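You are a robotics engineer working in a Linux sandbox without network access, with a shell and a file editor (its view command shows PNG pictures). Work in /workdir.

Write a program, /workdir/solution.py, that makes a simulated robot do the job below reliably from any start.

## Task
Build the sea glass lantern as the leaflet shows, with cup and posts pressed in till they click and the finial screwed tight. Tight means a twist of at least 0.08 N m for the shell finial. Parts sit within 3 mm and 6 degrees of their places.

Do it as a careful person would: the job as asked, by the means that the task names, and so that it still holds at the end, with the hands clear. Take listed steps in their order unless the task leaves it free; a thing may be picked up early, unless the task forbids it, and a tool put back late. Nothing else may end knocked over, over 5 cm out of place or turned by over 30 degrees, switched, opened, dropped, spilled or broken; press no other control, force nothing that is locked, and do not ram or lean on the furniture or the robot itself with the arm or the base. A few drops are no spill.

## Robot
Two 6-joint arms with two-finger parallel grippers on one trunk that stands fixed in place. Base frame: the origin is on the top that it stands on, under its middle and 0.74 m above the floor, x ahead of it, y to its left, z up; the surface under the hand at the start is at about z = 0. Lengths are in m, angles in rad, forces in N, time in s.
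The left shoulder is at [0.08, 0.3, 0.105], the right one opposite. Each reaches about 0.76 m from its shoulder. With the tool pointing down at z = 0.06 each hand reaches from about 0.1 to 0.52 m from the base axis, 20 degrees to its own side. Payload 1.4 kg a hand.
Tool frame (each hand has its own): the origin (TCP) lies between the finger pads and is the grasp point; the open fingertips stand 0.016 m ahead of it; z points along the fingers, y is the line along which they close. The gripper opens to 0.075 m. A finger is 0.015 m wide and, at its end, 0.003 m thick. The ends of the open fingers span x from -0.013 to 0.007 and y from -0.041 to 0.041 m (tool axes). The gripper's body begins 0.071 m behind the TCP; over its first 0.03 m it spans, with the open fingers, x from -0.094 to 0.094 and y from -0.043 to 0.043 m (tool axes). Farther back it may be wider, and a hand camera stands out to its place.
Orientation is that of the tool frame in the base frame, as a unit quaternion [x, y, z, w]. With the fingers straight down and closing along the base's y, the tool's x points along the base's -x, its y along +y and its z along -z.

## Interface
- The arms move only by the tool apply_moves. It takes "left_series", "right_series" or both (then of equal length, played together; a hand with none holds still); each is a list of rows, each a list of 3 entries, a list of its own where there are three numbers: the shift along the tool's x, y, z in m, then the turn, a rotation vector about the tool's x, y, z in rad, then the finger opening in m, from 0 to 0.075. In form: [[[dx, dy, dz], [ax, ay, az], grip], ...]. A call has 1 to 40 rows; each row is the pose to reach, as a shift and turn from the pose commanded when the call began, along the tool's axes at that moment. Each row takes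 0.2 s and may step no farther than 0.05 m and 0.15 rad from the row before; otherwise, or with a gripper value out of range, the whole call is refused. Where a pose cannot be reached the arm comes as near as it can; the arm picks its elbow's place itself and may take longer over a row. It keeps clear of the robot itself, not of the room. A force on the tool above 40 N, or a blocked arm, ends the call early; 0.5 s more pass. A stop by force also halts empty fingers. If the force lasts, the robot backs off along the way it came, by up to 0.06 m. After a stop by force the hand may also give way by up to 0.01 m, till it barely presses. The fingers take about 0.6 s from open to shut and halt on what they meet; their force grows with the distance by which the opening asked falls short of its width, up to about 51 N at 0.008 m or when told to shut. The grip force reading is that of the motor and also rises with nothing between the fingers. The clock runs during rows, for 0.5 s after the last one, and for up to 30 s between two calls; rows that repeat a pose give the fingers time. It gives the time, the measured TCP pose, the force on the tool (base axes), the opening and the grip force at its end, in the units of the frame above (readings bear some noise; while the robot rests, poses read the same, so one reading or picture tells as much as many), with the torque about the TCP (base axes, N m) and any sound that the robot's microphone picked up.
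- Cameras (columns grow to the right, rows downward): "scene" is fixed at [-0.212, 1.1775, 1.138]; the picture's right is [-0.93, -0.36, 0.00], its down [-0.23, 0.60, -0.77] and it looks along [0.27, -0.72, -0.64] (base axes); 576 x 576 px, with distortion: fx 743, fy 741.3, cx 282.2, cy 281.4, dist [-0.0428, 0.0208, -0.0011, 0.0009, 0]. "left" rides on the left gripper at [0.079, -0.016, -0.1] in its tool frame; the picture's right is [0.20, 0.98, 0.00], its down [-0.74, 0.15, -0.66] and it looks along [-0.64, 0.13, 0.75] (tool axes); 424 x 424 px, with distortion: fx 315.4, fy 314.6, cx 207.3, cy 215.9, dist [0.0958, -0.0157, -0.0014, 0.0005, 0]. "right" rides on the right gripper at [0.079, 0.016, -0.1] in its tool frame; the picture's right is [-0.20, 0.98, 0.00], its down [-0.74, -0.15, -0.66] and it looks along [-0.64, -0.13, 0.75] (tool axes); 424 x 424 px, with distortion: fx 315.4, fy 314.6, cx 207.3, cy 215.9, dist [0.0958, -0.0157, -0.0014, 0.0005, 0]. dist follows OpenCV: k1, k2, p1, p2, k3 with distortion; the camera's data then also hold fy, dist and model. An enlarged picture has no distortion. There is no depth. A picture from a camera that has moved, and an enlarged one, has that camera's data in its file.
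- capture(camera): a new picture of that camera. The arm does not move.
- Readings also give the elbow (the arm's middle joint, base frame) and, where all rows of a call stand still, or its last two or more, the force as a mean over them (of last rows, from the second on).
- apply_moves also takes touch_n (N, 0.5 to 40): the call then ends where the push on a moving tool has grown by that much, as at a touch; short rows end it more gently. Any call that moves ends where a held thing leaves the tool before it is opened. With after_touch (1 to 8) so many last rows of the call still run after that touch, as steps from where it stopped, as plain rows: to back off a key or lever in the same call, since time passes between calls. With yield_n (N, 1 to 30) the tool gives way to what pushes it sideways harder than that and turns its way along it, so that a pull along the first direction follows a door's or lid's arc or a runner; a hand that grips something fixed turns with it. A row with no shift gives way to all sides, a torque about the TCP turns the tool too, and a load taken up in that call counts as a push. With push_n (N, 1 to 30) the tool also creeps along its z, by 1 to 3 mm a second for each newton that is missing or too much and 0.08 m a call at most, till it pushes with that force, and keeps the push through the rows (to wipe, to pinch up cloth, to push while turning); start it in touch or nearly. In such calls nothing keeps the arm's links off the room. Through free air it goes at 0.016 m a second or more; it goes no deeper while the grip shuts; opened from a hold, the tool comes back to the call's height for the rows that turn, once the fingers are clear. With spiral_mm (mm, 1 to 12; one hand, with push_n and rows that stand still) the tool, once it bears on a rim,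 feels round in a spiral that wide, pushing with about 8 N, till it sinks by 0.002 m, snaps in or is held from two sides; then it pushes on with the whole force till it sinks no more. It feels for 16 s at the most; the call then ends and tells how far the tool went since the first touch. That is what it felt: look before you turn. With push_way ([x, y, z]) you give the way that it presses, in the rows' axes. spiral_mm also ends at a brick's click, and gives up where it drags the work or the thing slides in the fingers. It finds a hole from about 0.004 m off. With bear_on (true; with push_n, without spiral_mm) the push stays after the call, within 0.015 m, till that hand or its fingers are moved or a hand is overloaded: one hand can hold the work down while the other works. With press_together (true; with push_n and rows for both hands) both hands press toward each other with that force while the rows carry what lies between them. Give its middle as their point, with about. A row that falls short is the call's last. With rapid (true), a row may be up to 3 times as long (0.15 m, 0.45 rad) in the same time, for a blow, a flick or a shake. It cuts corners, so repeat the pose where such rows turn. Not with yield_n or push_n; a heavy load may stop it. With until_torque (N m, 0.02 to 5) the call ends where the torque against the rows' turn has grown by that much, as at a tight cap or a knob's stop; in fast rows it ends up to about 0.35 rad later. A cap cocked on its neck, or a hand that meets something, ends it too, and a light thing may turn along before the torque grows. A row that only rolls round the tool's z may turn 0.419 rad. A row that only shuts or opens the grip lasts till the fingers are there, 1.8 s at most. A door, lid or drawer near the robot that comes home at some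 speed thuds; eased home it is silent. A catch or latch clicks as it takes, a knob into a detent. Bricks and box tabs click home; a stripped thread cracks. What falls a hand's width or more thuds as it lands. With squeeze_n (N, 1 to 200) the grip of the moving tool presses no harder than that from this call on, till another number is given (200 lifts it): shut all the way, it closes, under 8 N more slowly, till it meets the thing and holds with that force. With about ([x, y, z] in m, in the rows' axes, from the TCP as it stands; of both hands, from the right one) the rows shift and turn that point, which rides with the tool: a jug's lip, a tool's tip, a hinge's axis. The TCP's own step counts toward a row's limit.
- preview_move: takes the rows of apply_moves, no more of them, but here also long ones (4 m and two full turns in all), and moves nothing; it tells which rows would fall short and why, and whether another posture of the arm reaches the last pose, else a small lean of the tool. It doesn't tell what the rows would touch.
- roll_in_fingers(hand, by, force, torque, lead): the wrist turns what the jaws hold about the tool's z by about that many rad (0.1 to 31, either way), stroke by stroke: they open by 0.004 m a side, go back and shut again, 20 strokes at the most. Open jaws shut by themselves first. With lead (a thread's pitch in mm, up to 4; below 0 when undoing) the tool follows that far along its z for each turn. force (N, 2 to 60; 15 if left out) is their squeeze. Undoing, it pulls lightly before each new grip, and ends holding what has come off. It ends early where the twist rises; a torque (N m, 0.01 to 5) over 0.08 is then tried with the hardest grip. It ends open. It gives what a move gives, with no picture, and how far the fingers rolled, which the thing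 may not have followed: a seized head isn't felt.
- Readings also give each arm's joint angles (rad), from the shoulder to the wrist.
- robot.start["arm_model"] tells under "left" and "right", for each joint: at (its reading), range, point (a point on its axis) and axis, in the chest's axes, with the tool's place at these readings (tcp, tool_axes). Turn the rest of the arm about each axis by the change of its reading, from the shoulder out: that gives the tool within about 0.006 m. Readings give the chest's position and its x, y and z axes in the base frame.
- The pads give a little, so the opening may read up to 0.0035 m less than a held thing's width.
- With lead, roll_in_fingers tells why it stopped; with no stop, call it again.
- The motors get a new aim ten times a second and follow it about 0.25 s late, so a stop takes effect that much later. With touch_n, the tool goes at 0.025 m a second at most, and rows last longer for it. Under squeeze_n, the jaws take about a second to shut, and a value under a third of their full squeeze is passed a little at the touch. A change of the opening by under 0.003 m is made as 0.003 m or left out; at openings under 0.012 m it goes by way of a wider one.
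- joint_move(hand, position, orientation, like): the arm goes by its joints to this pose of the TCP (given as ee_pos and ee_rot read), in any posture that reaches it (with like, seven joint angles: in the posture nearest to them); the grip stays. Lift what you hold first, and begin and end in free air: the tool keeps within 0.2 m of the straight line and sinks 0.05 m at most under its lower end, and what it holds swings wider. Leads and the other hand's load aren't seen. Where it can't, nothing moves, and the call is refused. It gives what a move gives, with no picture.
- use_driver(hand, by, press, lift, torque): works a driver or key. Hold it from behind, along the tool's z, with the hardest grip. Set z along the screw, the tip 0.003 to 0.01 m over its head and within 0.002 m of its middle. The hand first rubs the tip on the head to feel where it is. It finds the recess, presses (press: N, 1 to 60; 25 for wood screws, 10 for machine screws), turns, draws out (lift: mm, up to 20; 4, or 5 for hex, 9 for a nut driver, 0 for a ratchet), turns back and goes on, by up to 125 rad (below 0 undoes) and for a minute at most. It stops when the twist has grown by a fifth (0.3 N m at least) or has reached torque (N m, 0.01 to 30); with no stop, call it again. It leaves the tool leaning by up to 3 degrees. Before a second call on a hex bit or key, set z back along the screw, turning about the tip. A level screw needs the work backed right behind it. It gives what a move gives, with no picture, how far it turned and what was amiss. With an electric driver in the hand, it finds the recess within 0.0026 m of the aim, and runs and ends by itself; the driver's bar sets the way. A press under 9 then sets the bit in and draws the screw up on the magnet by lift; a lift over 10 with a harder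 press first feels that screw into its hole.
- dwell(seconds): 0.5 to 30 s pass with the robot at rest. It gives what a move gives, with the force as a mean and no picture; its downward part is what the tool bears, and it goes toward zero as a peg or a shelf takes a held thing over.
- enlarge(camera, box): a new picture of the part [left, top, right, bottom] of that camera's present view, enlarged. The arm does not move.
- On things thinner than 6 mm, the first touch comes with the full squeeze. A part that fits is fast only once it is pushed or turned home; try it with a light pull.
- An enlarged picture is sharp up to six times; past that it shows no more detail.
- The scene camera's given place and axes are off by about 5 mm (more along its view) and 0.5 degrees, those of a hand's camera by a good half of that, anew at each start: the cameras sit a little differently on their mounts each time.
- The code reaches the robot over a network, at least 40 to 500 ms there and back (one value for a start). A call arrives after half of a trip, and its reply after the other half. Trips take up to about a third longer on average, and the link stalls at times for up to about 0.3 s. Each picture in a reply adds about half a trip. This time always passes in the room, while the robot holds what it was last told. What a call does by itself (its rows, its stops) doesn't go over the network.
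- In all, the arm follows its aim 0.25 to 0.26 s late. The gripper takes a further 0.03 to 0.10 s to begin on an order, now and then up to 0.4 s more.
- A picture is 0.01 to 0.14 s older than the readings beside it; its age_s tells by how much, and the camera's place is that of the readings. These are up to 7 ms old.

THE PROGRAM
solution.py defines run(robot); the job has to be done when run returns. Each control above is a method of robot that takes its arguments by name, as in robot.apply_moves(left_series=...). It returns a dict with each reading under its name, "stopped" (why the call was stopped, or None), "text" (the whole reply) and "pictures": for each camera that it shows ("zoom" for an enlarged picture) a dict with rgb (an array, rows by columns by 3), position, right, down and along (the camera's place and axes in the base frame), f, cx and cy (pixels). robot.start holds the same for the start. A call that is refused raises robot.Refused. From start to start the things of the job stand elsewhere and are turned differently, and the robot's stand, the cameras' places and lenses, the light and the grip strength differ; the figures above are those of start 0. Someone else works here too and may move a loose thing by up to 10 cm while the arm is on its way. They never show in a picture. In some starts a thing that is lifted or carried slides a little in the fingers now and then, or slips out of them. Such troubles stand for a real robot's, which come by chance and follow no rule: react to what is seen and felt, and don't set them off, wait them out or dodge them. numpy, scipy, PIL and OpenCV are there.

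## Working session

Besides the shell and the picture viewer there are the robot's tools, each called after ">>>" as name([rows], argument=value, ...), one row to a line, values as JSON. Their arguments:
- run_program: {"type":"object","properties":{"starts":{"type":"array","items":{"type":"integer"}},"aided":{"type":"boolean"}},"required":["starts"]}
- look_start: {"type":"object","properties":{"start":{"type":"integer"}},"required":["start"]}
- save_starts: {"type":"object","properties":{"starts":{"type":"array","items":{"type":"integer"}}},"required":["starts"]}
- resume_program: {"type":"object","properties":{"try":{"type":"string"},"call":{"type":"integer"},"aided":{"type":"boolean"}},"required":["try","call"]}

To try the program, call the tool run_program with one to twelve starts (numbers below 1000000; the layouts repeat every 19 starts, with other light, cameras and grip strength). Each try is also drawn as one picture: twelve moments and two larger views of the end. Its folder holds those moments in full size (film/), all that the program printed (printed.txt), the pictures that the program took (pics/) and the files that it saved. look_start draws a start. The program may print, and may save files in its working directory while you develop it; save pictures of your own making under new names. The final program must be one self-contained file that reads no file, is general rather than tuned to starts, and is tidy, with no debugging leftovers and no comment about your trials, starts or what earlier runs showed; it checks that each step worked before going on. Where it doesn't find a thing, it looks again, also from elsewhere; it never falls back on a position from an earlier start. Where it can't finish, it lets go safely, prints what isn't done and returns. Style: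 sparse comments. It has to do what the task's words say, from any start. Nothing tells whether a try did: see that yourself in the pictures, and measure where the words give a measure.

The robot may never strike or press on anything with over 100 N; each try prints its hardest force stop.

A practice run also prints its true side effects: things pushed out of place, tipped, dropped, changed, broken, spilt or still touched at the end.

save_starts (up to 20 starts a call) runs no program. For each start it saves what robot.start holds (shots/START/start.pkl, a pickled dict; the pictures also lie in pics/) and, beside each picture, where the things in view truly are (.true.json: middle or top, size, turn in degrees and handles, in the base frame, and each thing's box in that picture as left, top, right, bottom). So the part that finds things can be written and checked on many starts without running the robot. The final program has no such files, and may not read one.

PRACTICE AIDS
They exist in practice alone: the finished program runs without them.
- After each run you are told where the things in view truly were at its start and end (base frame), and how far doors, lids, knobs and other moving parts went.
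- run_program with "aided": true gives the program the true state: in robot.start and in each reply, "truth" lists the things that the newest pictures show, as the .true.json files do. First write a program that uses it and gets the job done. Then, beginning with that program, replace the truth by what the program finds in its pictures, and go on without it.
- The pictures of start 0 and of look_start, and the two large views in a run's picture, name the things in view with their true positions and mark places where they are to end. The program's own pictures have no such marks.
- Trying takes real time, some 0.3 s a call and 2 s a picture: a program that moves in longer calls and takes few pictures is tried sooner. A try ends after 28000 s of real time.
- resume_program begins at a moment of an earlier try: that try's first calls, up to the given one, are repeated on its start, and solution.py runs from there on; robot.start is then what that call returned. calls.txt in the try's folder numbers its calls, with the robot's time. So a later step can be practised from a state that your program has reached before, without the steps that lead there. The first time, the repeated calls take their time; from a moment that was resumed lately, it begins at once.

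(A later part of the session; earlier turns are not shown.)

```bash
cd /workdir; cat runs/003_start1/printed.txt | grep -v "^chest\|^right_[fe]"; ls runs/003_start1/pics | head
```

```text
/workdir/runs/003_start1 2 3.13.15 (main, Aug  5 2026, 12:25:43) [GCC 15.3.0]
mm 0.0836026668548584
== up 0.9 [] None
clock: 1.5
left_ee_pos: [0.3503, 0.2963, 0.1663]
left_ee_rot: [-0.002, 1.0, -0.004, -0.002]
left_force: [5.5, 0.2, 2.0]
left_ft_torque: [-0.02, -0.02, 0.02]
left_finger_gap: 0.0749
left_grasp_force: 0.0
left_joint angles: [0.007, 0.257, 0.0, 1.37, 1.517, 1.562, 0.009]
left_elbow: [0.147, 0.2991, 0.3597]
right_grasp_force: 0.2
right_joint angles: [-0.784, -0.014, 0.0, 1.709, 1.466, 1.576, -0.782]
left joints allow a turn about the tool's z of: [2.094, -2.094]
right joints allow a turn about the tool's z of: [3.142, -1.222]
dict_keys(['stopped', 'text', 'clock', 'left_ee_pos', 'left_ee_rot', 'left_force', 'left_ft_torque', 'left_finger_gap', 'left_grasp_force', 'left_joint angles', 'left_elbow', 'right_ee_pos', 'right_ee_rot', 'right_force', 'right_ft_torque', 'right_finger_gap', 'right_grasp_force', 'right_joint angles', 'right_elbow', "left joints allow a turn about the tool's z of", "right joints allow a turn about the tool's z of", 'chest position', 'chest axes', 'pictures'])
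== dwell 1.7 [] None
clock: 3.0
left_ee_pos: [0.3501, 0.2962, 0.1663]
left_ee_rot: [-0.002, 1.0, -0.004, -0.002]
left_force: [4.2, 0.7, 0.6]
left_mean force: [3.84, -0.21, 1.91]
left_ft_torque: [-0.02, 0.0, 0.02]
left_finger_gap: 0.0749
left_grasp_force: 0.2
left_joint angles: [0.007, 0.257, 0.0, 1.372, 1.518, 1.562, 0.009]
left_elbow: [0.147, 0.2991, 0.3597]
right_mean force: [0.46, 0.68, -1.98]
right_grasp_force: 0.0
right_joint angles: [-0.784, -0.014, 0.0, 1.709, 1.466, 1.576, -0.78]
== preview 1.9 [] None
left hand would fall short: row 1, 2, 3, 4 (row 1: joint 4 at its end (1 is at the shoulder); short by 0.023 m and 0.0 rad; no clear posture reaches the last pose from here; it does with the tool turned by [0.0, -0.524, 0.0] rad about the base axes)
ax0 1 2.3 3.9 [0.3475, 0.2961, 0.1666] [-0.001, 1.0, -0.004, -0.003] [0.007, 0.248, 0.0, 1.382, 1.517, 1.562, 0.009] [4.0, -1.1, 1.7] None
ax0 1 2.8 4.7 [0.3443, 0.2955, 0.1666] [0.0, 1.0, -0.004, -0.003] [0.009, 0.237, 0.0, 1.395, 1.517, 1.562, 0.01] [6.1, 0.3, 1.9] None
ax0 1 3.2 5.4 [0.3428, 0.2962, 0.1668] [-0.001, 1.0, -0.004, -0.004] [0.007, 0.232, 0.0, 1.401, 1.517, 1.562, 0.01] [2.7, -0.9, 1.8] None
ax0 1 3.9 6.2 [0.3404, 0.2957, 0.1669] [-0.001, 1.0, -0.004, -0.005] [0.009, 0.223, 0.0, 1.41, 1.517, 1.562, 0.01] [3.7, -1.1, 2.2] None
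ax0 1 4.4 7.0 [0.3378, 0.2959, 0.1669] [-0.001, 1.0, -0.004, -0.006] [0.009, 0.215, 0.0, 1.422, 1.517, 1.562, 0.01] [4.2, 0.3, 1.0] None
ax0 1 4.8 7.9 [0.3361, 0.2957, 0.1668] [-0.001, 1.0, -0.004, -0.006] [0.009, 0.208, 0.0, 1.431, 1.515, 1.562, 0.01] [3.6, 0.3, 2.0] None
ax0 -1 5.3 8.7 [0.336, 0.296, 0.1667] [-0.001, 1.0, -0.004, -0.007] [0.007, 0.209, 0.0, 1.431, 1.517, 1.562, 0.01] [-3.2, -1.1, -3.1] None
ax0 -1 5.7 9.4 [0.3366, 0.2958, 0.1673] [-0.001, 1.0, -0.004, -0.005] [0.009, 0.209, 0.0, 1.428, 1.517, 1.562, 0.01] [-2.9, 0.5, -3.0] None
ax0 -1 6.1 10.2 [0.3396, 0.2957, 0.1693] [-0.001, 1.0, -0.004, 0.0] [0.009, 0.213, 0.0, 1.414, 1.517, 1.562, 0.01] [-4.4, 0.0, -2.3] None
ax0 -1 6.6 11.1 [0.3407, 0.2957, 0.1685] [-0.001, 1.0, -0.004, -0.001] [0.009, 0.22, 0.0, 1.408, 1.517, 1.562, 0.01] [-3.3, 0.0, -2.4] None
ax0 -1 7.2 11.8 [0.3428, 0.2956, 0.1687] [-0.001, 1.0, -0.004, -0.001] [0.009, 0.227, 0.0, 1.398, 1.517, 1.562, 0.01] [-3.9, 0.2, -4.0] None
ax0 -1 7.7 12.6 [0.3456, 0.2957, 0.1688] [-0.001, 1.0, -0.004, 0.001] [0.009, 0.236, 0.0, 1.388, 1.518, 1.562, 0.01] [-3.3, -0.4, -3.0] None
ax1 1 8.1 13.4 [0.3462, 0.2965, 0.169] [-0.002, 1.0, -0.004, 0.001] [0.005, 0.237, 0.0, 1.384, 1.52, 1.562, 0.009] [-3.3, -0.5, -2.8] None
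ax1 1 8.5 14.2 [0.346, 0.2981, 0.1693] [-0.002, 1.0, -0.004, 0.0] [0.0, 0.237, 0.0, 1.381, 1.522, 1.562, 0.005] [-4.4, -0.8, -3.9] None
ax1 1 9.0 15.0 [0.3461, 0.3002, 0.1692] [-0.003, 1.0, -0.004, 0.001] [-0.005, 0.237, 0.0, 1.381, 1.522, 1.562, 0.0] [-3.2, -0.8, -1.7] None
ax1 1 9.4 15.8 [0.3464, 0.3021, 0.1691] [-0.003, 1.0, -0.004, 0.001] [-0.012, 0.237, 0.0, 1.381, 1.52, 1.562, -0.007] [-1.3, -0.8, -1.0] None
ax1 1 9.8 16.5 [0.3462, 0.3047, 0.1692] [-0.003, 1.0, -0.004, 0.001] [-0.019, 0.237, 0.0, 1.381, 1.52, 1.562, -0.014] [-2.7, -1.2, -2.4] None
ax1 1 10.5 17.3 [0.3456, 0.3067, 0.1695] [-0.003, 1.0, -0.004, 0.0] [-0.026, 0.239, 0.0, 1.381, 1.524, 1.562, -0.019] [-4.3, -1.3, -1.8] None
ax1 -1 10.9 18.1 [0.3459, 0.306, 0.1692] [-0.002, 1.0, -0.004, 0.0] [-0.023, 0.237, 0.0, 1.381, 1.522, 1.562, -0.019] [-1.8, 0.1, -0.5] None
ax1 -1 11.3 18.9 [0.346, 0.3053, 0.1693] [-0.001, 1.0, -0.004, 0.0] [-0.021, 0.239, 0.0, 1.381, 1.522, 1.562, -0.019] [-1.6, 0.0, -0.9] None
ax1 -1 11.7 19.7 [0.3461, 0.3041, 0.1695] [-0.001, 1.0, -0.004, 0.0] [-0.017, 0.239, 0.0, 1.381, 1.522, 1.562, -0.014] [-2.0, 1.5, -0.6] None
ax1 -1 12.2 20.5 [0.3459, 0.302, 0.1694] [-0.001, 1.0, -0.004, 0.0] [-0.01, 0.237, 0.0, 1.381, 1.522, 1.562, -0.009] [-0.4, 1.4, -0.1] None
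ax1 -1 12.6 21.2 [0.3461, 0.3002, 0.1694] [-0.001, 1.0, -0.004, 0.0] [-0.005, 0.239, 0.0, 1.381, 1.522, 1.562, -0.003] [-2.8, 0.5, -2.0] None
ax1 -1 13.0 22.0 [0.346, 0.298, 0.1693] [0.0, 1.0, -0.004, 0.0] [0.002, 0.239, 0.0, 1.381, 1.522, 1.562, 0.002] [-3.2, 1.1, -1.3] None
ax2 1 13.7 22.8 [0.3458, 0.2973, 0.1704] [0.0, 1.0, -0.004, -0.001] [0.003, 0.239, 0.0, 1.377, 1.527, 1.562, 0.003] [-2.6, 0.7, -1.2] None
ax2 1 14.1 23.6 [0.3452, 0.2974, 0.1714] [0.0, 1.0, -0.004, -0.001] [0.003, 0.239, 0.0, 1.374, 1.531, 1.562, 0.003] [-3.4, 0.6, -1.3] None
ax2 1 14.5 24.4 [0.3453, 0.2973, 0.1714] [0.0, 1.0, -0.004, -0.001] [0.003, 0.239, 0.0, 1.374, 1.531, 1.562, 0.003] [-3.2, 0.8, -2.2] None
ax2 1 14.9 25.2 [0.3452, 0.2974, 0.1715] [0.0, 1.0, -0.004, -0.001] [0.003, 0.239, 0.0, 1.372, 1.532, 1.562, 0.003] [-2.4, 0.7, -1.6] None
ax2 1 15.4 25.9 [0.3456, 0.2973, 0.1717] [0.0, 1.0, -0.004, 0.0] [0.003, 0.239, 0.0, 1.37, 1.532, 1.562, 0.003] [-3.0, 1.2, -2.6] None
ax2 1 15.8 26.7 [0.3453, 0.2974, 0.1718] [0.0, 1.0, -0.004, 0.0] [0.003, 0.239, 0.0, 1.37, 1.534, 1.562, 0.003] [-3.6, 0.8, -2.4] None
ax2 -1 16.2 27.5 [0.3457, 0.2972, 0.1717] [0.0, 1.0, -0.004, 0.0] [0.003, 0.239, 0.0, 1.37, 1.532, 1.562, 0.003] [-1.7, 1.3, -0.8] None
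ax2 -1 16.9 28.4 [0.3462, 0.2972, 0.1703] [0.0, 1.0, -0.004, 0.001] [0.003, 0.237, 0.0, 1.377, 1.524, 1.562, 0.003] [5.2, 0.1, 3.0] None
ax2 -1 17.3 29.1 [0.3467, 0.297, 0.1682] [0.0, 1.0, -0.004, 0.001] [0.003, 0.239, 0.0, 1.386, 1.517, 1.562, 0.003] [-0.2, 0.8, -0.3] None
ax2 -1 17.8 29.9 [0.3469, 0.2969, 0.1663] [0.0, 1.0, -0.004, 0.001] [0.003, 0.237, 0.0, 1.393, 1.508, 1.562, 0.003] [2.2, 0.4, 1.4] None
ax2 -1 18.2 30.8 [0.3469, 0.2971, 0.1645] [0.0, 1.0, -0.004, 0.001] [0.005, 0.237, 0.0, 1.4, 1.501, 1.562, 0.003] [1.6, 0.2, 1.3] None
ax2 -1 18.7 31.6 [0.3472, 0.2975, 0.1622] [0.0, 1.0, -0.004, 0.0] [0.005, 0.237, 0.0, 1.41, 1.492, 1.562, 0.003] [1.4, 1.0, 0.8] None
== jm 19.2 [] None
clock: 32.5
left_ee_pos: [0.3022, 0.2001, 0.1592]
left_ee_rot: [0.0, 1.0, -0.004, -0.003]
left_force: [1.0, 0.6, 0.9]
left_ft_torque: [-0.08, 0.0, -0.05]
left_finger_gap: 0.0749
left_grasp_force: 0.0
left_joint angles: [0.33, 0.129, 0.0, 1.553, 1.463, 1.56, 0.332]
left_elbow: [0.1111, 0.2829, 0.367]
right_grasp_force: 0.1
right_joint angles: [-0.787, -0.016, 0.0, 1.703, 1.468, 1.576, -0.784]
== unreach 20.1 [] None
clock: 33.5
left_ee_pos: [0.2993, 0.1992, 0.1751]
left_ee_rot: [0.0, 1.0, -0.005, -0.003]
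left_force: [-1.0, 1.0, -2.6]
left_ft_torque: [-0.08, -0.03, -0.05]
left_finger_gap: 0.0749
left_grasp_force: 0.2
left_joint angles: [0.335, 0.127, 0.0, 1.491, 1.525, 1.559, 0.335]
left_elbow: [0.1109, 0.2822, 0.3671]
left hand out of reach, approached as far as the arm can: row 2 (row 2: joint 4 at its end (1 is at the shoulder); short by 0.012 m and 0.0 rad)
right_grasp_force: 0.1
right_joint angles: [-0.787, -0.016, 0.0, 1.703, 1.466, 1.576, -0.784]
left joints allow a turn about the tool's z of: [2.443, -1.745]
== back 20.8 [] None
clock: 34.9
left_ee_pos: [0.3003, 0.1984, 0.1183]
left_ee_rot: [0.0, 1.0, -0.004, -0.005]
left_force: [3.7, -1.1, 0.7]
left_ft_torque: [-0.03, 0.06, 0.01]
left_finger_gap: 0.0749
left_grasp_force: 0.1
left_joint angles: [0.337, 0.119, 0.0, 1.728, 1.3, 1.559, 0.337]
left_elbow: [0.109, 0.2828, 0.367]
right_grasp_force: 0.1
right_joint angles: [-0.787, -0.016, 0.0, 1.703, 1.466, 1.576, -0.784]
left joints allow a turn about the tool's z of: [2.443, -1.745]
== cap 21.3 ['left'] None
taken
000_left.json
000_left.png
000_right.json
000_right.png
000_scene.json
000_scene.png
049_left.json
049_left.png
```

```bash
cd /workdir; cat > t_kin.py <<'E'
import pickle,numpy as np
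from scipy.spatial.transform import Rotation as Ro
np.set_printoptions(precision=5,suppress=True,linewidth=150)
for hand in ('left','right'):
    P=[];A=[];T=[];RR=[]
    for s in range(19):
        d=pickle.load(open(f'shots/{s}/start.pkl','rb')); m=d['arm_model'][hand]
        pts=np.array(m['point']+[m['tcp']]); ax=np.array(m['axis']); R=np.array(m['tool_axes']).T
        q0=np.array([0,0,0,np.pi/2,np.pi/2,np.pi/2,0])
        for j in range(7):
            if j==2: continue
            r=Ro.from_rotvec(ax[j]/np.linalg.norm(ax[j])*(q0[j]-m['at'][j])).as_matrix()
            pts[j+1:]=(pts[j+1:]-pts[j])@r.T+pts[j]; ax[j+1:]=ax[j+1:]@r.T; R=r@R
        P.append(pts);A.append(ax);RR.append(R)
        if hand=='left':
            c=d['pictures']
            out=[]
            for h in ('left','right'):
                Rt=Ro.from_quat(d[h+'_ee_rot']).as_matrix(); p=c[h]
                out.append((Rt.T@(p['position']-d[h+'_ee_pos']),Rt.T@p['along'],Rt.T@p['right']))
            print(s,d['left_ee_pos'],d['right_ee_pos'],d['chest position'],'scene',c['scene']['position'],c['scene']['f'],c['scene']['rgb'].shape,'hand f',c['left']['f'],c['left']['rgb'].shape,np.round(out[0][0],4),np.round(out[0][1],3))
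    print(hand);print(np.mean(P,0),np.std(P,0).max());print(np.mean(A,0));print(np.mean(RR,0))
E
python3 t_kin.py
```

```text
0 [0.3959, 0.2959, 0.1214] [0.3968, -0.2961, 0.1248] [0.0, -0.0, 0.1052] scene [-0.212   1.1775  1.138 ] 743.0 (576, 576, 3) hand f 315.4 (424, 424, 3) [ 0.0781 -0.0164 -0.0996] [-0.641  0.132  0.756]
1 [0.3969, 0.2958, 0.1285] [0.2492, -0.4871, 0.1238] [0.0, 0.0, 0.105] scene [-0.2272  0.3876  0.745 ] 642.5 (576, 576, 3) hand f 315.4 (424, 424, 3) [ 0.0797 -0.0163 -0.099 ] [-0.645  0.132  0.753]
2 [0.3967, 0.2953, 0.1271] [0.3963, -0.2962, 0.1266] [-0.0001, -0.0002, 0.1048] scene [-0.0929  0.4289  0.8542] 626.1 (576, 576, 3) hand f 315.4 (424, 424, 3) [ 0.0779 -0.0155 -0.099 ] [-0.642  0.132  0.756]
3 [0.3965, 0.2955, 0.1272] [0.3971, -0.2956, 0.1248] [-0.0001, 0.0001, 0.1048] scene [0.0634 0.0115 1.08  ] 514.6 (576, 576, 3) hand f 315.4 (424, 424, 3) [ 0.0781 -0.0168 -0.0991] [-0.643  0.132  0.755]
4 [0.3963, 0.2953, 0.1216] [0.3966, -0.2954, 0.1245] [-0.0, 0.0, 0.1051] scene [-0.0179  0.2087  1.0827] 524.8 (576, 576, 3) hand f 315.4 (424, 424, 3) [ 0.0779 -0.0164 -0.0993] [-0.641  0.134  0.756]
5 [0.3972, 0.2957, 0.1258] [0.3964, -0.2953, 0.1246] [0.0001, -0.0, 0.1047] scene [-0.2899  0.4366  0.6696] 565.1 (576, 576, 3) hand f 315.4 (424, 424, 3) [ 0.0793 -0.0167 -0.0988] [-0.643  0.133  0.754]
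6 [0.398, 0.2959, 0.1544] [0.3983, -0.2955, 0.128] [0.0, -0.0001, 0.105] scene [-0.1176  0.3183  1.4327] 725.4 (576, 576, 3) hand f 315.4 (424, 424, 3) [ 0.0788 -0.0158 -0.0992] [-0.642  0.132  0.756]
7 [0.3936, 0.2956, 0.1278] [0.3942, -0.2958, 0.1291] [-0.0, 0.0001, 0.105] scene [-0.3425  1.1074  1.1474] 743.0 (576, 576, 3) hand f 315.4 (424, 424, 3) [ 0.0791 -0.0167 -0.0994] [-0.642  0.134  0.755]
8 [0.3974, 0.2941, 0.136] [0.3973, -0.2958, 0.1244] [0.0001, -0.0001, 0.1049] scene [-0.3009  0.4991  0.6039] 683.5 (576, 576, 3) hand f 315.4 (424, 424, 3) [ 0.0782 -0.0167 -0.099 ] [-0.644  0.132  0.754]
9 [0.3927, 0.2957, 0.1218] [0.2252, -0.5077, 0.1238] [0.0001, 0.0001, 0.1051] scene [-0.2437  1.1867  1.1852] 743.0 (576, 576, 3) hand f 315.4 (424, 424, 3) [ 0.0782 -0.0158 -0.099 ] [-0.643  0.134  0.754]
10 [0.3042, 0.296, 0.1295] [0.3969, -0.2957, 0.125] [0.0, -0.0001, 0.1052] scene [ 0.0192 -0.0367  1.038 ] 464.8 (576, 576, 3) hand f 315.4 (424, 424, 3) [ 0.0781 -0.0158 -0.0991] [-0.643  0.135  0.754]
11 [0.3969, 0.2954, 0.1271] [0.3965, -0.2957, 0.127] [-0.0, -0.0001, 0.1051] scene [-0.084   0.5351  0.8887] 513.4 (576, 576, 3) hand f 315.4 (424, 424, 3) [ 0.0787 -0.0158 -0.0992] [-0.644  0.135  0.753]
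12 [0.3959, 0.2957, 0.1215] [0.3973, -0.2955, 0.1247] [-0.0, 0.0001, 0.105] scene [0.0385 0.1116 1.0195] 581.3 (576, 576, 3) hand f 315.4 (424, 424, 3) [ 0.0782 -0.0171 -0.0991] [-0.642  0.133  0.755]
13 [0.396, 0.2958, 0.1212] [0.3981, -0.2956, 0.1239] [-0.0, -0.0001, 0.105] scene [0.0524 0.6238 0.9578] 550.1 (576, 576, 3) hand f 315.4 (424, 424, 3) [ 0.078  -0.0164 -0.0994] [-0.643  0.133  0.754]
14 [0.3968, 0.2953, 0.1271] [0.3966, -0.2951, 0.1246] [-0.0002, -0.0001, 0.105] scene [-0.8365  1.2836  1.5745] 743.0 (576, 576, 3) hand f 315.4 (424, 424, 3) [ 0.0787 -0.0154 -0.0993] [-0.643  0.132  0.754]
15 [0.3974, 0.2957, 0.1215] [0.3962, -0.2955, 0.1254] [-0.0001, 0.0, 0.1051] scene [0.0759 0.1577 1.0221] 495.2 (576, 576, 3) hand f 315.4 (424, 424, 3) [ 0.0791 -0.0161 -0.0993] [-0.643  0.134  0.754]
16 [0.395, 0.2959, 0.1215] [0.3965, -0.2951, 0.1249] [0.0, -0.0002, 0.1049] scene [-0.2979  0.8181  1.5342] 743.0 (576, 576, 3) hand f 315.4 (424, 424, 3) [ 0.0781 -0.0164 -0.0995] [-0.643  0.133  0.754]
17 [0.3957, 0.2955, 0.1275] [0.2439, -0.4954, 0.129] [-0.0001, 0.0001, 0.1049] scene [-0.0733  0.8509  0.9917] 723.0 (576, 576, 3) hand f 315.4 (424, 424, 3) [ 0.0783 -0.0167 -0.0995] [-0.641  0.135  0.755]
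18 [0.3037, 0.2962, 0.1309] [0.398, -0.2954, 0.1244] [0.0001, -0.0001, 0.105] scene [ 0.0125 -0.1037  1.0148] 471.6 (576, 576, 3) hand f 315.4 (424, 424, 3) [ 0.0795 -0.0161 -0.0995] [-0.641  0.132  0.756]
left
[[ 0.06     0.3     -0.0409 ]
 [ 0.08     0.29997  0.     ]
 [ 0.08     0.29997  0.     ]
 [ 0.07999  0.29998  0.26404]
 [ 0.32499  0.29998  0.32403]
 [ 0.36449  0.30001  0.25004]
 [ 0.32497  0.29999  0.21474]
 [ 0.28098  0.30001  0.08374]] 3.92014807911857e-05
[[ 0.       0.      -1.     ]
 [ 0.       1.00004  0.     ]
 [ 0.       0.       0.     ]
 [ 0.       1.00004  0.     ]
 [ 0.       1.00004  0.     ]
 [ 1.      -0.      -0.00001]
 [ 0.00003 -0.       1.     ]]
[[-1.00001  0.00002 -0.00003]
 [ 0.00002  1.00002  0.     ]
 [ 0.00003 -0.      -1.     ]]
right
[[ 0.06    -0.3     -0.0409 ]
 [ 0.08    -0.29997  0.     ]
 [ 0.08    -0.29997  0.     ]
 [ 0.07997 -0.29998  0.26402]
 [ 0.32498 -0.29997  0.32402]
 [ 0.36449 -0.30001  0.25002]
 [ 0.32498 -0.3      0.21472]
 [ 0.28099 -0.3      0.08373]] 3.814976153669214e-05
[[ 0.       0.       1.     ]
 [-0.00001  1.00003  0.     ]
 [ 0.       0.       0.     ]
 [-0.00001  1.00003 -0.     ]
 [-0.00001  1.00003 -0.     ]
 [-1.00001 -0.00001  0.00001]
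 [-0.00002  0.00002 -1.     ]]
[[-1.00001  0.00003 -0.00002]
 [ 0.00002  1.00002  0.00002]
 [ 0.00002  0.00002 -1.     ]]
```

```bash
mkdir -p /workdir/src; cd /workdir; cat > src/a_kin.py <<'E'
"""Builds the sea glass lantern with two arms, guided by models of its parts that are fitted to the pictures."""
import itertools
import math

import cv2
import numpy as np
from scipy.spatial.transform import Rotation

HANDS = ('left', 'right')
UP = np.array([0.0, 0.0, 1.0])


# ---------------------------------------------------------------- geometry

def unit(v):
    v = np.asarray(v, float)
    return v / np.maximum(np.linalg.norm(v, axis=-1, keepdims=True), 1e-12)


def turn(vector):
    return cv2.Rodrigues(np.asarray(vector, float))[0]


def turn_vector(R):
    return Rotation.from_matrix(R).as_rotvec()


def axis_turn(axis, angle):
    angle = np.asarray(angle, float)
    R = np.zeros(angle.shape + (3, 3))
    i, j = (axis + 1) % 3, (axis + 2) % 3
    R[..., axis, axis] = 1
    R[..., i, i] = R[..., j, j] = np.cos(angle)
    R[..., j, i] = np.sin(angle)
    R[..., i, j] = -np.sin(angle)
    return R


def pose(p=(0, 0, 0), R=None):
    p = np.asarray(p, float)
    R = np.eye(3) if R is None else R
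    T = np.zeros(np.broadcast_shapes(p.shape[:-1], R.shape[:-2]) + (4, 4))
    T[..., :3, :3], T[..., :3, 3], T[..., 3, 3] = R, p, 1
    return T


def flat_pose(x, y, z=0.0, yaw=0.0):
    return pose((x, y, z), axis_turn(2, yaw))


def inverse(T):
    R = np.swapaxes(T[..., :3, :3], -1, -2)
    return pose(-(R @ T[..., :3, 3:])[..., 0], R)


def apply(T, points):
    return np.asarray(points, float) @ np.swapaxes(T[..., :3, :3], -1, -2) + (T[:3, 3] if T.ndim == 2 else T[..., None, :3, 3])


def shifted(T, by):
    T = T.copy()
    T[..., :3, 3] += by
    return T


def nudged(T, step):
    """The pose T, shifted and turned about its own origin along the outer axes."""
    return pose(T[:3, 3] + step[:3], turn(step[3:]) @ T[:3, :3])


def difference(A, B):
    """The step that takes pose B to pose A."""
    return np.r_[A[:3, 3] - B[:3, 3], turn_vector(A[:3, :3] @ B[:3, :3].T)]


def yaw_of(T):
    return math.atan2(T[1, 0] - T[0, 1], T[0, 0] + T[1, 1])


def tilt_of(T):
    return math.acos(np.clip(T[2, 2], -1, 1))


def wrap(angle, period=2 * math.pi):
    return (angle + period / 2) % period - period / 2


def down_tool(heading, tilt):
    """Tool axes: fingers down and leaning by tilt toward the heading, closing across the heading."""
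    return axis_turn(2, heading) @ axis_turn(1, -np.asarray(tilt, float)) @ DOWN


# ---------------------------------------------------------------- arms

DOWN = np.diag([-1.0, 1.0, -1.0])
FOOT = {'left': np.array([0.06, 0.3, 0.0]), 'right': np.array([0.06, -0.3, 0.0])}
SHOULDER = np.array([0.02, 0.0, 0.105])
UPPER_ARM = np.array([0.0, 0.0, 0.264])
FOREARM = np.array([0.245, 0.0, 0.06])
WRIST = np.array([0.0, 0.0, -0.074])
WRIST_TO_TCP = np.array([0.044, 0.0, 0.1663])
JOINT_LOW = np.array([-2.58, -1.535, 0.035, -1.535, -1.535, -2.059])
JOINT_HIGH = np.array([2.58, 2.059, 3.054, 1.535, 1.535, 2.059])


def joints_from(hand, reading):
    """Joint angles in one convention for both arms, whose readings are mirror images."""
    s = -1 if hand == 'left' else 1
    a = reading
    return np.array([s * a[0], a[1], a[3], a[4], -s * (a[5] - math.pi / 2), -s * a[6]])


def links(hand, q):
    """Frames of the turret, upper arm, forearm, wrist, hand and tool."""
    q = np.asarray(q, float)
    R0 = axis_turn(2, q[..., 0])
    R1 = R0 @ axis_turn(1, q[..., 1])
    R2 = R1 @ axis_turn(1, q[..., 2] - math.pi / 2)
    R3 = R2 @ axis_turn(1, q[..., 3] - math.pi / 2)
    R4 = R3 @ axis_turn(0, q[..., 4])
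    R5 = R4 @ axis_turn(2, q[..., 5]) @ DOWN
    shoulder = FOOT[hand] + R0 @ SHOULDER
    elbow = shoulder + R1 @ UPPER_ARM
    wrist = elbow + R2 @ FOREARM
    centre = wrist + R3 @ WRIST
    return [pose(FOOT[hand], R0), pose(shoulder, R1), pose(elbow, R2), pose(wrist, R3), pose(centre, R4),
            pose(centre + R5 @ WRIST_TO_TCP, R5)]


def forward(hand, q):
    return links(hand, q)[-1]


def solve(hand, T):
    """Joint angles for tool poses, and how far they are from the nearest limit (below 0: out of reach)."""
    R = T[..., :3, :3]
    centre = T[..., :3, 3] - R @ WRIST_TO_TCP - FOOT[hand]
    q0 = np.arctan2(centre[..., 1], centre[..., 0])
    M = axis_turn(2, -q0) @ R @ DOWN
    pitch = np.arctan2(M[..., 0, 2], M[..., 2, 2])
    q4 = np.arcsin(np.clip(-M[..., 1, 2], -1, 1))
    q5 = np.arctan2(M[..., 1, 0], M[..., 1, 1])
    radius = np.hypot(centre[..., 0], centre[..., 1])
    x = radius - SHOULDER[0] - WRIST[2] * np.sin(pitch)
    z = centre[..., 2] - SHOULDER[2] - WRIST[2] * np.cos(pitch)
    a, b = UPPER_ARM[2], np.linalg.norm(FOREARM)
    cosine = (x * x + z * z - a * a - b * b) / (2 * a * b)
    bend = np.arccos(np.clip(cosine, -1, 1))
    q1 = np.arctan2(x, z) - np.arctan2(b * np.sin(bend), a + b * np.cos(bend))
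    q2 = bend + math.atan2(FOREARM[2], FOREARM[0])
    q = np.stack([q0, q1, q2, wrap(pitch + math.pi - q1 - q2), q4, q5], -1)
    room = np.minimum(q - JOINT_LOW, JOINT_HIGH - q).min(-1)
    return q, np.minimum(room, np.minimum(bend - 0.3, (radius - 0.07) * 10))


def jacobian(hand, q):
    frames = links(hand, q)
    tcp = frames[-1][:3, 3]
    axes = [UP, frames[1][:3, 1], frames[2][:3, 1], frames[3][:3, 1], frames[4][:3, 0], frames[4][:3, 2]]
    points = [f[:3, 3] for f in frames[:5]] + [frames[4][:3, 3]]
    return np.array([np.r_[np.cross(a, tcp - p), a] for a, p in zip(axes, points)]).T
E
cat > t_kin2.py <<'E'
exec(open('src/a_kin.py').read())
import pickle
np.set_printoptions(precision=4,suppress=True,linewidth=150)
for s in (0,1,10):
  d=pickle.load(open(f'shots/{s}/start.pkl','rb'))
  for h in HANDS:
    q=joints_from(h,d[h+'_joint angles']); T=forward(h,q); Tm=pose(d[h+'_ee_pos'],Rotation.from_quat(d[h+'_ee_rot']).as_matrix())
    print(difference(T,Tm),solve(h,T)[0]-q,solve(h,T)[1])
print(difference(forward('right',joints_from('right',[-0.787, -0.016, 0.0, 1.703, 1.468, 1.576, -0.784])),pose([0.201, -0.487, 0.1603],Rotation.from_quat([0.001, 1.0, 0.003, -0.007]).as_matrix())))
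# workspace: least tilt for (radius,z), by heading relative to radial
for hd in (0,30,45,60,90,110):
  print('heading',hd)
  for z in (0.03,0.11,0.16,0.19,0.22,0.24):
    row=[]
    for r in (0.12,0.15,0.2,0.25,0.3,0.35,0.4,0.45,0.5,0.55,0.6):
        t=np.radians(np.arange(-60,91,5))
        T=pose(FOOT['left']+[r,0,z],down_tool(np.radians(hd)+0*t,t)); ok=solve('left',T)[1]>0.08
        if not ok.any(): row.append('    --   '); continue
        tt=np.degrees(t[ok]); row.append('%3d..%3d%s'%(round(tt.min()),round(tt.max()),' ' if len(tt)==round((tt.max()-tt.min())/5)+1 else '*'))
    print(' z%.2f'%z,' '.join(row))
E
python3 t_kin2.py
```

```text
[ 0.     -0.0002  0.0003  0.0013  0.0004 -0.003 ] [-0. -0.  0. -0. -0.  0.] 0.12700000000000045
[ 0.      0.      0.0001 -0.0013 -0.0015  0.001 ] [ 0. -0.  0.  0.  0. -0.] 0.10699999999999998
[ 0.0001 -0.0001 -0.0001 -0.0008 -0.0025 -0.001 ] [-0. -0.  0.  0. -0.  0.] 0.10599999999999965
[ 0.0003 -0.0005  0.0001 -0.0006 -0.0029  0.    ] [-0. -0.  0.  0.  0.  0.] 0.21599999999999997
[ 0.0001  0.0001 -0.0002  0.0012  0.0005 -0.001 ] [-0. -0.  0. -0.  0.  0.] 0.1960000000000004
[ 0.0004  0.0001  0.0002 -0.0013 -0.0025  0.001 ] [ 0. -0.  0. -0.  0. -0.] 0.10600000000000054
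[-0.      0.0004  0.0002 -0.0002 -0.0008 -0.001 ]
heading 0
 z0.03 -55.. 25  -45.. 35  -35.. 50  -30.. 55  -20.. 60  -15.. 75   -5.. 80    0.. 85   15.. 85   25.. 90   35.. 90 
 z0.11 -10.. 25  -15.. 35  -15.. 55  -10.. 75   -5.. 75    0.. 85    5.. 90   10.. 90   20.. 90   30.. 90   45.. 90 
 z0.16  15.. 25    5.. 35    5.. 55    5.. 85    5.. 90   10.. 90   15.. 90   20.. 90   30.. 90   40.. 90   50.. 90 
 z0.19  25.. 25   20.. 35   10.. 55   10.. 90   10.. 90   15.. 90   20.. 90   25.. 90   35.. 90   40.. 90   50.. 90 
 z0.22     --     25.. 35   20.. 55   20.. 90   20.. 90   20.. 90   25.. 90   30.. 90   35.. 90   45.. 90   55.. 90 
 z0.24     --     30.. 35   25.. 55   20.. 90   20.. 90   25.. 90   25.. 90   30.. 90   40.. 90   50.. 90   60.. 90 
heading 30
 z0.03 -55.. 30  -50.. 50  -40.. 60  -30.. 65  -25.. 75  -15.. 80  -10.. 85    0.. 85   15.. 90   25.. 90   40.. 90 
 z0.11 -15.. 30  -15.. 50  -15.. 85  -10.. 80   -5.. 85    0.. 90    5.. 90   10.. 90   25.. 90   35.. 90   45.. 90 
 z0.16  15.. 30   10.. 50    5.. 85    5.. 90    5.. 90   10.. 90   15.. 90   20.. 90   30.. 90   40.. 90   55.. 90 
 z0.19     --     20.. 50   15.. 85   10.. 90   10.. 90   15.. 90   20.. 90   25.. 90   35.. 90   45.. 90   55.. 90 
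 z0.22     --     35.. 45   25.. 85   20.. 90   20.. 90   20.. 90   25.. 90   30.. 90   40.. 90   50.. 90   60.. 90 
 z0.24     --        --     30.. 85   25.. 90   25.. 90   25.. 90   30.. 90   35.. 90   45.. 90   55.. 90   65.. 90 
heading 45
 z0.03 -60.. 50  -55.. 60  -45.. 75  -35.. 85  -30.. 85  -20.. 85  -10.. 85    0.. 90   15.. 90   30.. 90   45.. 90 
 z0.11 -15.. 40  -15.. 55  -20.. 75  -15.. 85  -10.. 90   -5.. 90    5.. 90   15.. 90   25.. 90   40.. 90   55.. 90 
 z0.16     --     10.. 45    5.. 75    5.. 85    5.. 90   10.. 90   15.. 90   25.. 90   35.. 90   50.. 90   60.. 90 
 z0.19     --        --     15.. 70   15.. 85   15.. 90   15.. 90   20.. 90   30.. 90   40.. 90   55.. 90   65.. 90 
 z0.22     --        --     30.. 60   25.. 85   25.. 90   25.. 90   30.. 90   35.. 90   45.. 90   60.. 90   70.. 90 
 z0.24     --        --        --     35.. 85   30.. 90   30.. 90   35.. 90   40.. 90   50.. 90   60.. 90   75.. 90 
heading 60
 z0.03 -60.. 45  -60.. 50  -55.. 60  -45.. 70  -35.. 80  -30.. 80  -20.. 85   -5.. 90   15.. 90   40.. 90   60.. 90 
 z0.11 -15.. 30  -20.. 45  -25.. 60  -20.. 70  -15.. 80  -10.. 80    0.. 85   15.. 90   30.. 90   50.. 90   70.. 90 
 z0.16     --        --      5.. 50    5.. 70    5.. 80   10.. 80   20.. 85   30.. 90   45.. 90   60.. 90   75.. 90 
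 z0.19     --        --        --     20.. 65   20.. 80   25.. 80   30.. 85   40.. 90   50.. 90   70.. 90   80.. 90 
 z0.22     --        --        --        --     35.. 80   35.. 80   40.. 85   50.. 90   60.. 90   75.. 90   85.. 90 
 z0.24     --        --        --        --     50.. 75   45.. 80   50.. 85   55.. 90   65.. 90   75.. 90   85.. 90 
heading 90
 z0.03 -60.. 25  -60.. 30  -60.. 35  -60.. 40  -60.. 45  -60.. 45  -55.. 50  -45.. 45      --        --        --   
 z0.11 -20.. 10  -35.. 20  -45.. 35  -50.. 40  -45.. 40  -40.. 35  -30.. 25      --        --        --        --   
 z0.16     --        --        --        --        --        --        --        --        --        --        --   
 z0.19     --        --        --        --        --        --        --        --        --        --        --   
 z0.22     --        --        --        --        --        --        --        --        --        --        --   
 z0.24     --        --        --        --        --        --        --        --        --        --        --   
heading 110
 z0.03 -60.. 15  -60.. 15  -60.. 15  -60.. 15  -60.. 15  -60.. 15  -60.. 20  -60.. 20  -60..  0  -60..-35      --   
 z0.11 -15.. -5  -55.. 10  -60.. 15  -60.. 15  -60.. 15  -60.. 15  -60..  5  -60.. -5  -60..-25      --        --   
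 z0.16     --        --        --    -60.. -5  -60.. -5  -60.. -5  -60..-15  -60..-30  -60..-45      --        --   
 z0.19     --        --        --        --    -60..-25  -60..-25  -60..-35  -60..-45  -60..-60      --        --   
 z0.22     --        --        --        --        --        --    -60..-60      --        --        --        --   
 z0.24     --        --        --        --        --        --        --        --        --        --        --   
```

```bash
cd /workdir; cat > src/x_collect.py <<'E'
import time, pickle
class Rig:
    def __init__(s,robot):
        s.robot=robot; s.r=robot.start; s.cmd={h:s.T(h) for h in HANDS}; s.grip={h:0.075 for h in HANDS}; s.log=[]
    def T(s,h): return pose(s.r[h+'_ee_pos'],Rotation.from_quat(s.r[h+'_ee_rot']).as_matrix())
    def q(s,h): return joints_from(h,s.r[h+'_joint angles'])
    def rows(s,h,Ts):
        c=s.cmd[h]
        return [[list(map(float,c[:3,:3].T@(T[:3,3]-c[:3,3]))),list(map(float,turn_vector(c[:3,:3].T@T[:3,:3]))),s.grip[h]] for T in Ts]
    def run(s,h,Ts,**k):
        for i in range(0,len(Ts),40):
            s.r=s.robot.apply_moves(**{h+'_series':s.rows(h,Ts[i:i+40])},**k); s.cmd[h]=Ts[i:i+40][-1]
            if s.r['stopped'] or 'reach' in s.r['text']: print('!!',s.r['stopped'],[l for l in s.r['text'].split('\n') if 'reach' in l])
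    def goq(s,h,q):
        q0=solve(h,s.cmd[h])[0]
        for n in range(1,200):
            Ts=forward(h,np.linspace(q0,q,n+1))
            d=np.array([difference(a,b) for a,b in zip(Ts[1:],Ts[:-1])])
            if np.linalg.norm(d[:,:3],axis=1).max()<0.045 and np.linalg.norm(d[:,3:],axis=1).max()<0.14: break
        s.run(h,list(Ts[1:])+[Ts[-1]])
    def shot(s,cam,box=None,tag=''):
        t=time.time()
        r=s.robot.capture(camera=cam) if box is None else s.robot.enlarge(camera=cam,box=[float(b) for b in box])
        p=list(r['pictures'].values())[0]
        s.log.append(dict(cam=cam,tag=tag,pic=p,zoom=box is not None,q={h:s.q(h) for h in HANDS},T={h:s.T(h) for h in HANDS},cmd=dict(s.cmd),F={h:s.r[h+'_force'] for h in HANDS},gap={h:s.r[h+'_finger_gap'] for h in HANDS}))
        print('shot',len(s.log)-1,cam,tag,'%.1fs'%(time.time()-t),list(r.keys())[:6]); return p
def proj(p,X):
    X=np.atleast_2d(X)-p['position']; z=X@p['along']
    return np.c_[X@p['right']/z*p['f']+p['cx'],X@p['down']/z*p['f']+p['cy']],z
def campose(h,T):
    s=1 if h=='left' else -1
    al=unit([-0.643,0.133*s,0.754]); ri=unit([0.203*s,0.979,0]); dn=np.cross(al,ri)
    return T@pose([0.0786,-0.0162*s,-0.0992],np.array([ri,dn,al]).T)
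def boxof(p,X,r):
    uv,z=proj(p,X); w=r*p['f']/z[0]; n=p['rgb'].shape[0]; w=min(w,n/2-1)
    c=np.clip(uv[0],w,n-w); return [c[0]-w,c[1]-w,c[0]+w,c[1]+w]
def run(robot):
    g=Rig(robot); tr={t['name']:t for t in robot.start['truth']}
    B=np.array(tr['lantern base']['centre']); rng=np.random.default_rng(1)
    sc=robot.start['pictures']['scene']
    home={h:solve(h,pose(FOOT[h]+[0.22,0.1*np.sign(FOOT[h][1]),0.24],down_tool(0.4*np.sign(FOOT[h][1]),0.6)))[0] for h in HANDS}
    for h in HANDS:
        g.run(h,[shifted(g.cmd[h],[-0.02,0,0.02]),shifted(g.cmd[h],[-0.04,0,0.035])]); g.goq(h,home[h])
    g.shot('scene'); g.shot('scene',boxof(sc,B,0.11),'base')
    for h in HANDS:
        Q=rng.uniform(JOINT_LOW+0.1,JOINT_HIGH-0.1,(400000,6)); T=forward(h,Q); C=campose(h,T)
        v=B-C[:,:3,3]; d=np.linalg.norm(v,axis=1); vc=np.einsum('nji,nj->ni',C[:,:3,:3],unit(v))
        corners=apply(T,np.array(list(itertools.product([-0.11,0.11],[-0.05,0.05],[-0.07,-0.13]))+[(0,.04,.016),(0,-.04,.016)]))
        ok=(vc[:,2]>0.88)&(vc[:,1]<0.0)&(d<0.5)&(d>0.22)&(corners[...,2].min(1)>0.15)&(corners[...,0].max(1)<0.52)&(corners[...,0].min(1)>0.1)&(solve(h,T)[1]>0.1)&(np.abs(solve(h,T)[0]-Q).max(1)<1e-6)&(corners[...,1].min(1)*np.sign(FOOT[h][1])>-0.15)&(corners[...,1].max(1)*np.sign(FOOT[h][1])>-0.15)&(T[:,2,2]<0)
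        Q=Q[ok]; print(h,len(Q)); done=0; last=home[h]
        for q in Q:
            path=forward(h,np.linspace(last,q,20)); c=apply(path,np.array(list(itertools.product([-0.11,0.11],[-0.05,0.05],[-0.07,-0.13]))+[(0,.04,.016),(0,-.04,.016)]))
            path2=forward(h,np.linspace(home[h],q,20)); c2=apply(path2,np.array(list(itertools.product([-0.11,0.11],[-0.05,0.05],[-0.07,-0.13]))+[(0,.04,.016),(0,-.04,.016)]))
            if min(c[...,2].min(),c2[...,2].min())<0.15 or c[...,0].min()<0.08 or solve(h,path)[1].min()<0.05: continue
            g.goq(h,q); last=q
            p=g.shot(h,None,'base')
            done+=1
            if done%4==0:
                g.shot(h,boxof(p,B,0.12),'base'); g.shot('scene',boxof(sc,apply(g.T(h),[0,0,-0.08]),0.16),'hand '+h)
            if done==20: break
        g.goq(h,home[h])
    pickle.dump((g.log,robot.start['truth']),open('log.pkl','wb'))
E
cat src/a_kin.py src/x_collect.py > solution.py
```

```text
(no output)
```

>>> run_program(starts=[1,4], aided=true)

```text
start 1: the program ran to its end; ended at 163 s after 108 calls; force stops 0; side effects: none; picture: runs/004_start1/film.png
truly, at the start (base frame, m): lantern base middle [0.331, -0.098, 0.017], turned -101.0 degrees; sea glass pane middle [0.449, -0.323, 0.057], turned 1.0 degrees; sea glass pane middle [0.451, -0.403, 0.057], turned 1.0 degrees; sea glass pane middle [0.45, -0.363, 0.057], turned 1.0 degrees; sea glass pane middle [0.452, -0.443, 0.057], turned 1.0 degrees; votive candle middle [0.317, 0.035, 0.025], turned -177.0 degrees; top frame middle [0.294, 0.229, 0.006], turned 45.0 degrees; lantern roof middle [0.322, -0.347, 0.03], turned 0.0 degrees; corner post middle [0.461, 0.186, 0.07], turned -100.0 degrees; corner post middle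 [0.453, 0.137, 0.07], turned -100.0 degrees; corner post middle [0.444, 0.088, 0.07], turned -100.0 degrees; corner post middle [0.435, 0.039, 0.07], turned -100.0 degrees; candle cup middle [0.152, 0.011, 0.012], turned 44.0 degrees; shell finial middle [0.315, -0.475, 0.014], turned 107.0 degrees; post block middle [0.448, 0.112, 0.014], turned -100.0 degrees; pane block middle [0.451, -0.383, 0.013], turned -89.0 degrees
truly, at the end (base frame, m): lantern base middle [0.331, -0.098, 0.017], turned -101.0 degrees; sea glass pane middle [0.449, -0.323, 0.057], turned 1.0 degrees; sea glass pane middle [0.451, -0.403, 0.057], turned 1.0 degrees; sea glass pane middle [0.45, -0.363, 0.057], turned 1.0 degrees; sea glass pane middle [0.452, -0.443, 0.057], turned 1.0 degrees; votive candle middle [0.317, 0.035, 0.025], turned -177.0 degrees; top frame middle [0.294, 0.229, 0.006], turned 45.0 degrees; lantern roof middle [0.322, -0.347, 0.03], turned 0.0 degrees; corner post middle [0.461, 0.186, 0.07], turned -100.0 degrees; corner post middle [0.453, 0.137, 0.07], turned -100.0 degrees; corner post middle [0.444, 0.088, 0.07], turned -100.0 degrees; corner post middle [0.435, 0.039, 0.07], turned -100.0 degrees; candle cup middle [0.152, 0.011, 0.012], turned 44.0 degrees; shell finial middle [0.315, -0.475, 0.014], turned 107.0 degrees; pane block middle [0.451, -0.383, 0.013], turned -89.0 degrees; post block middle [0.448, 0.112, 0.014], turned -100.0 degrees
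ot 34 right base 0.6s ['stopped', 'text', 'taken', 'truth', 'pictures']
shot 35 right base 0.9s ['stopped', 'text', 'taken', 'truth', 'pictures']
shot 36 right base 0.5s ['stopped', 'text', '1.84 times; it has an f, cx and cy of its own', 'truth', 'pictures']
shot 37 scene hand right 0.7s ['stopped', 'text', '2.52 times; it has an f, cx and cy of its own', 'truth', 'pictures']
shot 38 right base 0.7s ['stopped', 'text', 'taken', 'truth', 'pictures']
shot 39 right base 0.9s ['stopped', 'text', 'taken', 'truth', 'pictures']
shot 40 right base 0.8s ['stopped', 'text', 'taken', 'truth', 'pictures']
shot 41 right base 0.9s ['stopped', 'text', 'taken', 'truth', 'pictures']
shot 42 right base 0.4s ['stopped', 'text', '2.11 times; it has an f, cx and cy of its own', 'truth', 'pictures']
shot 43 scene hand right 0.6s ['stopped', 'text', '2.38 times; it has an f, cx and cy of its own', 'truth', 'pictures']
shot 44 right base 0.7s ['stopped', 'text', 'taken', 'truth', 'pictures']
shot 45 right base 0.7s ['stopped', 'text', 'taken', 'truth', 'pictures']
shot 46 right base 0.9s ['stopped', 'text', 'taken', 'truth', 'pictures']
shot 47 right base 0.7s ['stopped', 'text', 'taken', 'truth', 'pictures']
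shot 48 right base 0.6s ['stopped', 'text', '1.49 times; it has an f, cx and cy of its own', 'truth', 'pictures']
shot 49 scene hand right 0.7s ['stopped', 'text', '2.41 times; it has an f, cx and cy of its own', 'truth', 'pictures']
shot 50 right base 0.9s ['stopped', 'text', 'taken', 'truth', 'pictures']
shot 51 right base 0.5s ['stopped', 'text', 'taken', 'truth', 'pictures']
shot 52 right base 0.6s ['stopped', 'text', 'taken', 'truth', 'pictures']
shot 53 right base 0.9s ['stopped', 'text', 'taken', 'truth', 'pictures']
shot 54 right base 0.5s ['stopped', 'text', '1.97 times; it has an f, cx and cy of its own', 'truth', 'pictures']
shot 55 scene hand right 0.8s ['stopped', 'text', '2.43 times; it has an f, cx and cy of its own', 'truth', 'pictures']
shot 56 right base 0.5s ['stopped', 'text', 'taken', 'truth', 'pictures']
shot 57 right base 0.6s ['stopped', 'text', 'taken', 'truth', 'pictures']
shot 58 right base 0.6s ['stopped', 'text', 'taken', 'truth', 'pictures']
shot 59 right base 0.9s ['stopped', 'text', 'taken', 'truth', 'pictures']
shot 60 right base 0.5s ['stopped', 'text', '2.46 times; it has an f, cx and cy of its own', 'truth', 'pictures']
shot 61 scene hand right 0.6s ['stopped', 'text', '2.24 times; it has an f, cx and cy of its own', 'truth', 'pictures']

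start 4: the program ran to its end; ended at 155 s after 108 calls; force stops 0; side effects: none; picture: runs/004_start4/film.png
truly, at the start (base frame, m): lantern base middle [0.259, -0.081, 0.017], turned -131.0 degrees; sea glass pane middle [0.442, -0.192, 0.057], turned -1.0 degrees; sea glass pane middle [0.44, -0.272, 0.057], turned -1.0 degrees; sea glass pane middle [0.441, -0.232, 0.057], turned -1.0 degrees; sea glass pane middle [0.439, -0.312, 0.057], turned -1.0 degrees; votive candle middle [0.241, 0.094, 0.025], turned -68.0 degrees; top frame middle [0.218, 0.315, 0.006], turned -3.0 degrees; lantern roof middle [0.282, -0.287, 0.03], turned -2.0 degrees; corner post middle [0.407, 0.208, 0.07], turned -83.0 degrees; corner post middle [0.412, 0.158, 0.07], turned -83.0 degrees; corner post middle [0.418, 0.109, 0.07], turned -83.0 degrees; corner post middle [0.424, 0.059, 0.07], turned -83.0 degrees; candle cup middle [0.442, -0.044, 0.012], turned 89.0 degrees; shell finial middle [0.475, -0.465, 0.014], turned -96.0 degrees; pane block middle [0.44, -0.252, 0.013], turned -91.0 degrees; post block middle [0.415, 0.134, 0.014], turned -83.0 degrees
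truly, at the end (base frame, m): lantern base middle [0.259, -0.081, 0.017], turned -131.0 degrees; sea glass pane middle [0.442, -0.192, 0.057], turned -1.0 degrees; sea glass pane middle [0.44, -0.272, 0.057], turned -1.0 degrees; sea glass pane middle [0.441, -0.232, 0.057], turned -1.0 degrees; sea glass pane middle [0.439, -0.312, 0.057], turned -1.0 degrees; votive candle middle [0.241, 0.094, 0.025], turned -68.0 degrees; top frame middle [0.218, 0.315, 0.006], turned -3.0 degrees; lantern roof middle [0.282, -0.287, 0.03], turned -2.0 degrees; corner post middle [0.407, 0.208, 0.07], turned -83.0 degrees; corner post middle [0.412, 0.158, 0.07], turned -83.0 degrees; corner post middle [0.418, 0.109, 0.07], turned -83.0 degrees; corner post middle [0.424, 0.059, 0.07], turned -83.0 degrees; candle cup middle [0.442, -0.044, 0.012], turned 89.0 degrees; shell finial middle [0.475, -0.465, 0.014], turned -96.0 degrees; pane block middle [0.44, -0.252, 0.013], turned -91.0 degrees; wick bar middle [0.48, 0.58, 0.007], turned -90.0 degrees
ot 34 right base 0.8s ['stopped', 'text', 'taken', 'truth', 'pictures']
shot 35 right base 0.8s ['stopped', 'text', 'taken', 'truth', 'pictures']
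shot 36 right base 0.6s ['stopped', 'text', '1.66 times; it has an f, cx and cy of its own', 'truth', 'pictures']
shot 37 scene hand right 0.8s ['stopped', 'text', '3.04 times; it has an f, cx and cy of its own', 'truth', 'pictures']
shot 38 right base 0.9s ['stopped', 'text', 'taken', 'truth', 'pictures']
shot 39 right base 0.7s ['stopped', 'text', 'taken', 'truth', 'pictures']
shot 40 right base 0.7s ['stopped', 'text', 'taken', 'truth', 'pictures']
shot 41 right base 0.7s ['stopped', 'text', 'taken', 'truth', 'pictures']
shot 42 right base 0.5s ['stopped', 'text', '1.68 times; it has an f, cx and cy of its own', 'truth', 'pictures']
shot 43 scene hand right 0.7s ['stopped', 'text', '3.05 times; it has an f, cx and cy of its own', 'truth', 'pictures']
shot 44 right base 0.8s ['stopped', 'text', 'taken', 'truth', 'pictures']
shot 45 right base 0.6s ['stopped', 'text', 'taken', 'truth', 'pictures']
shot 46 right base 0.7s ['stopped', 'text', 'taken', 'truth', 'pictures']
shot 47 right base 1.1s ['stopped', 'text', 'taken', 'truth', 'pictures']
shot 48 right base 0.6s ['stopped', 'text', '1.68 times; it has an f, cx and cy of its own', 'truth', 'pictures']
shot 49 scene hand right 0.9s ['stopped', 'text', '3.11 times; it has an f, cx and cy of its own', 'truth', 'pictures']
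shot 50 right base 0.7s ['stopped', 'text', 'taken', 'truth', 'pictures']
shot 51 right base 0.7s ['stopped', 'text', 'taken', 'truth', 'pictures']
shot 52 right base 0.9s ['stopped', 'text', 'taken', 'truth', 'pictures']
shot 53 right base 0.6s ['stopped', 'text', 'taken', 'truth', 'pictures']
shot 54 right base 0.7s ['stopped', 'text', '1.95 times; it has an f, cx and cy of its own', 'truth', 'pictures']
shot 55 scene hand right 0.9s ['stopped', 'text', '2.98 times; it has an f, cx and cy of its own', 'truth', 'pictures']
shot 56 right base 0.9s ['stopped', 'text', 'taken', 'truth', 'pictures']
shot 57 right base 0.6s ['stopped', 'text', 'taken', 'truth', 'pictures']
shot 58 right base 1.2s ['stopped', 'text', 'taken', 'truth', 'pictures']
shot 59 right base 0.7s ['stopped', 'text', 'taken', 'truth', 'pictures']
shot 60 right base 0.5s ['stopped', 'text', '1.97 times; it has an f, cx and cy of its own', 'truth', 'pictures']
shot 61 scene hand right 0.7s ['stopped', 'text', '2.89 times; it has an f, cx and cy of its own', 'truth', 'pictures']
```

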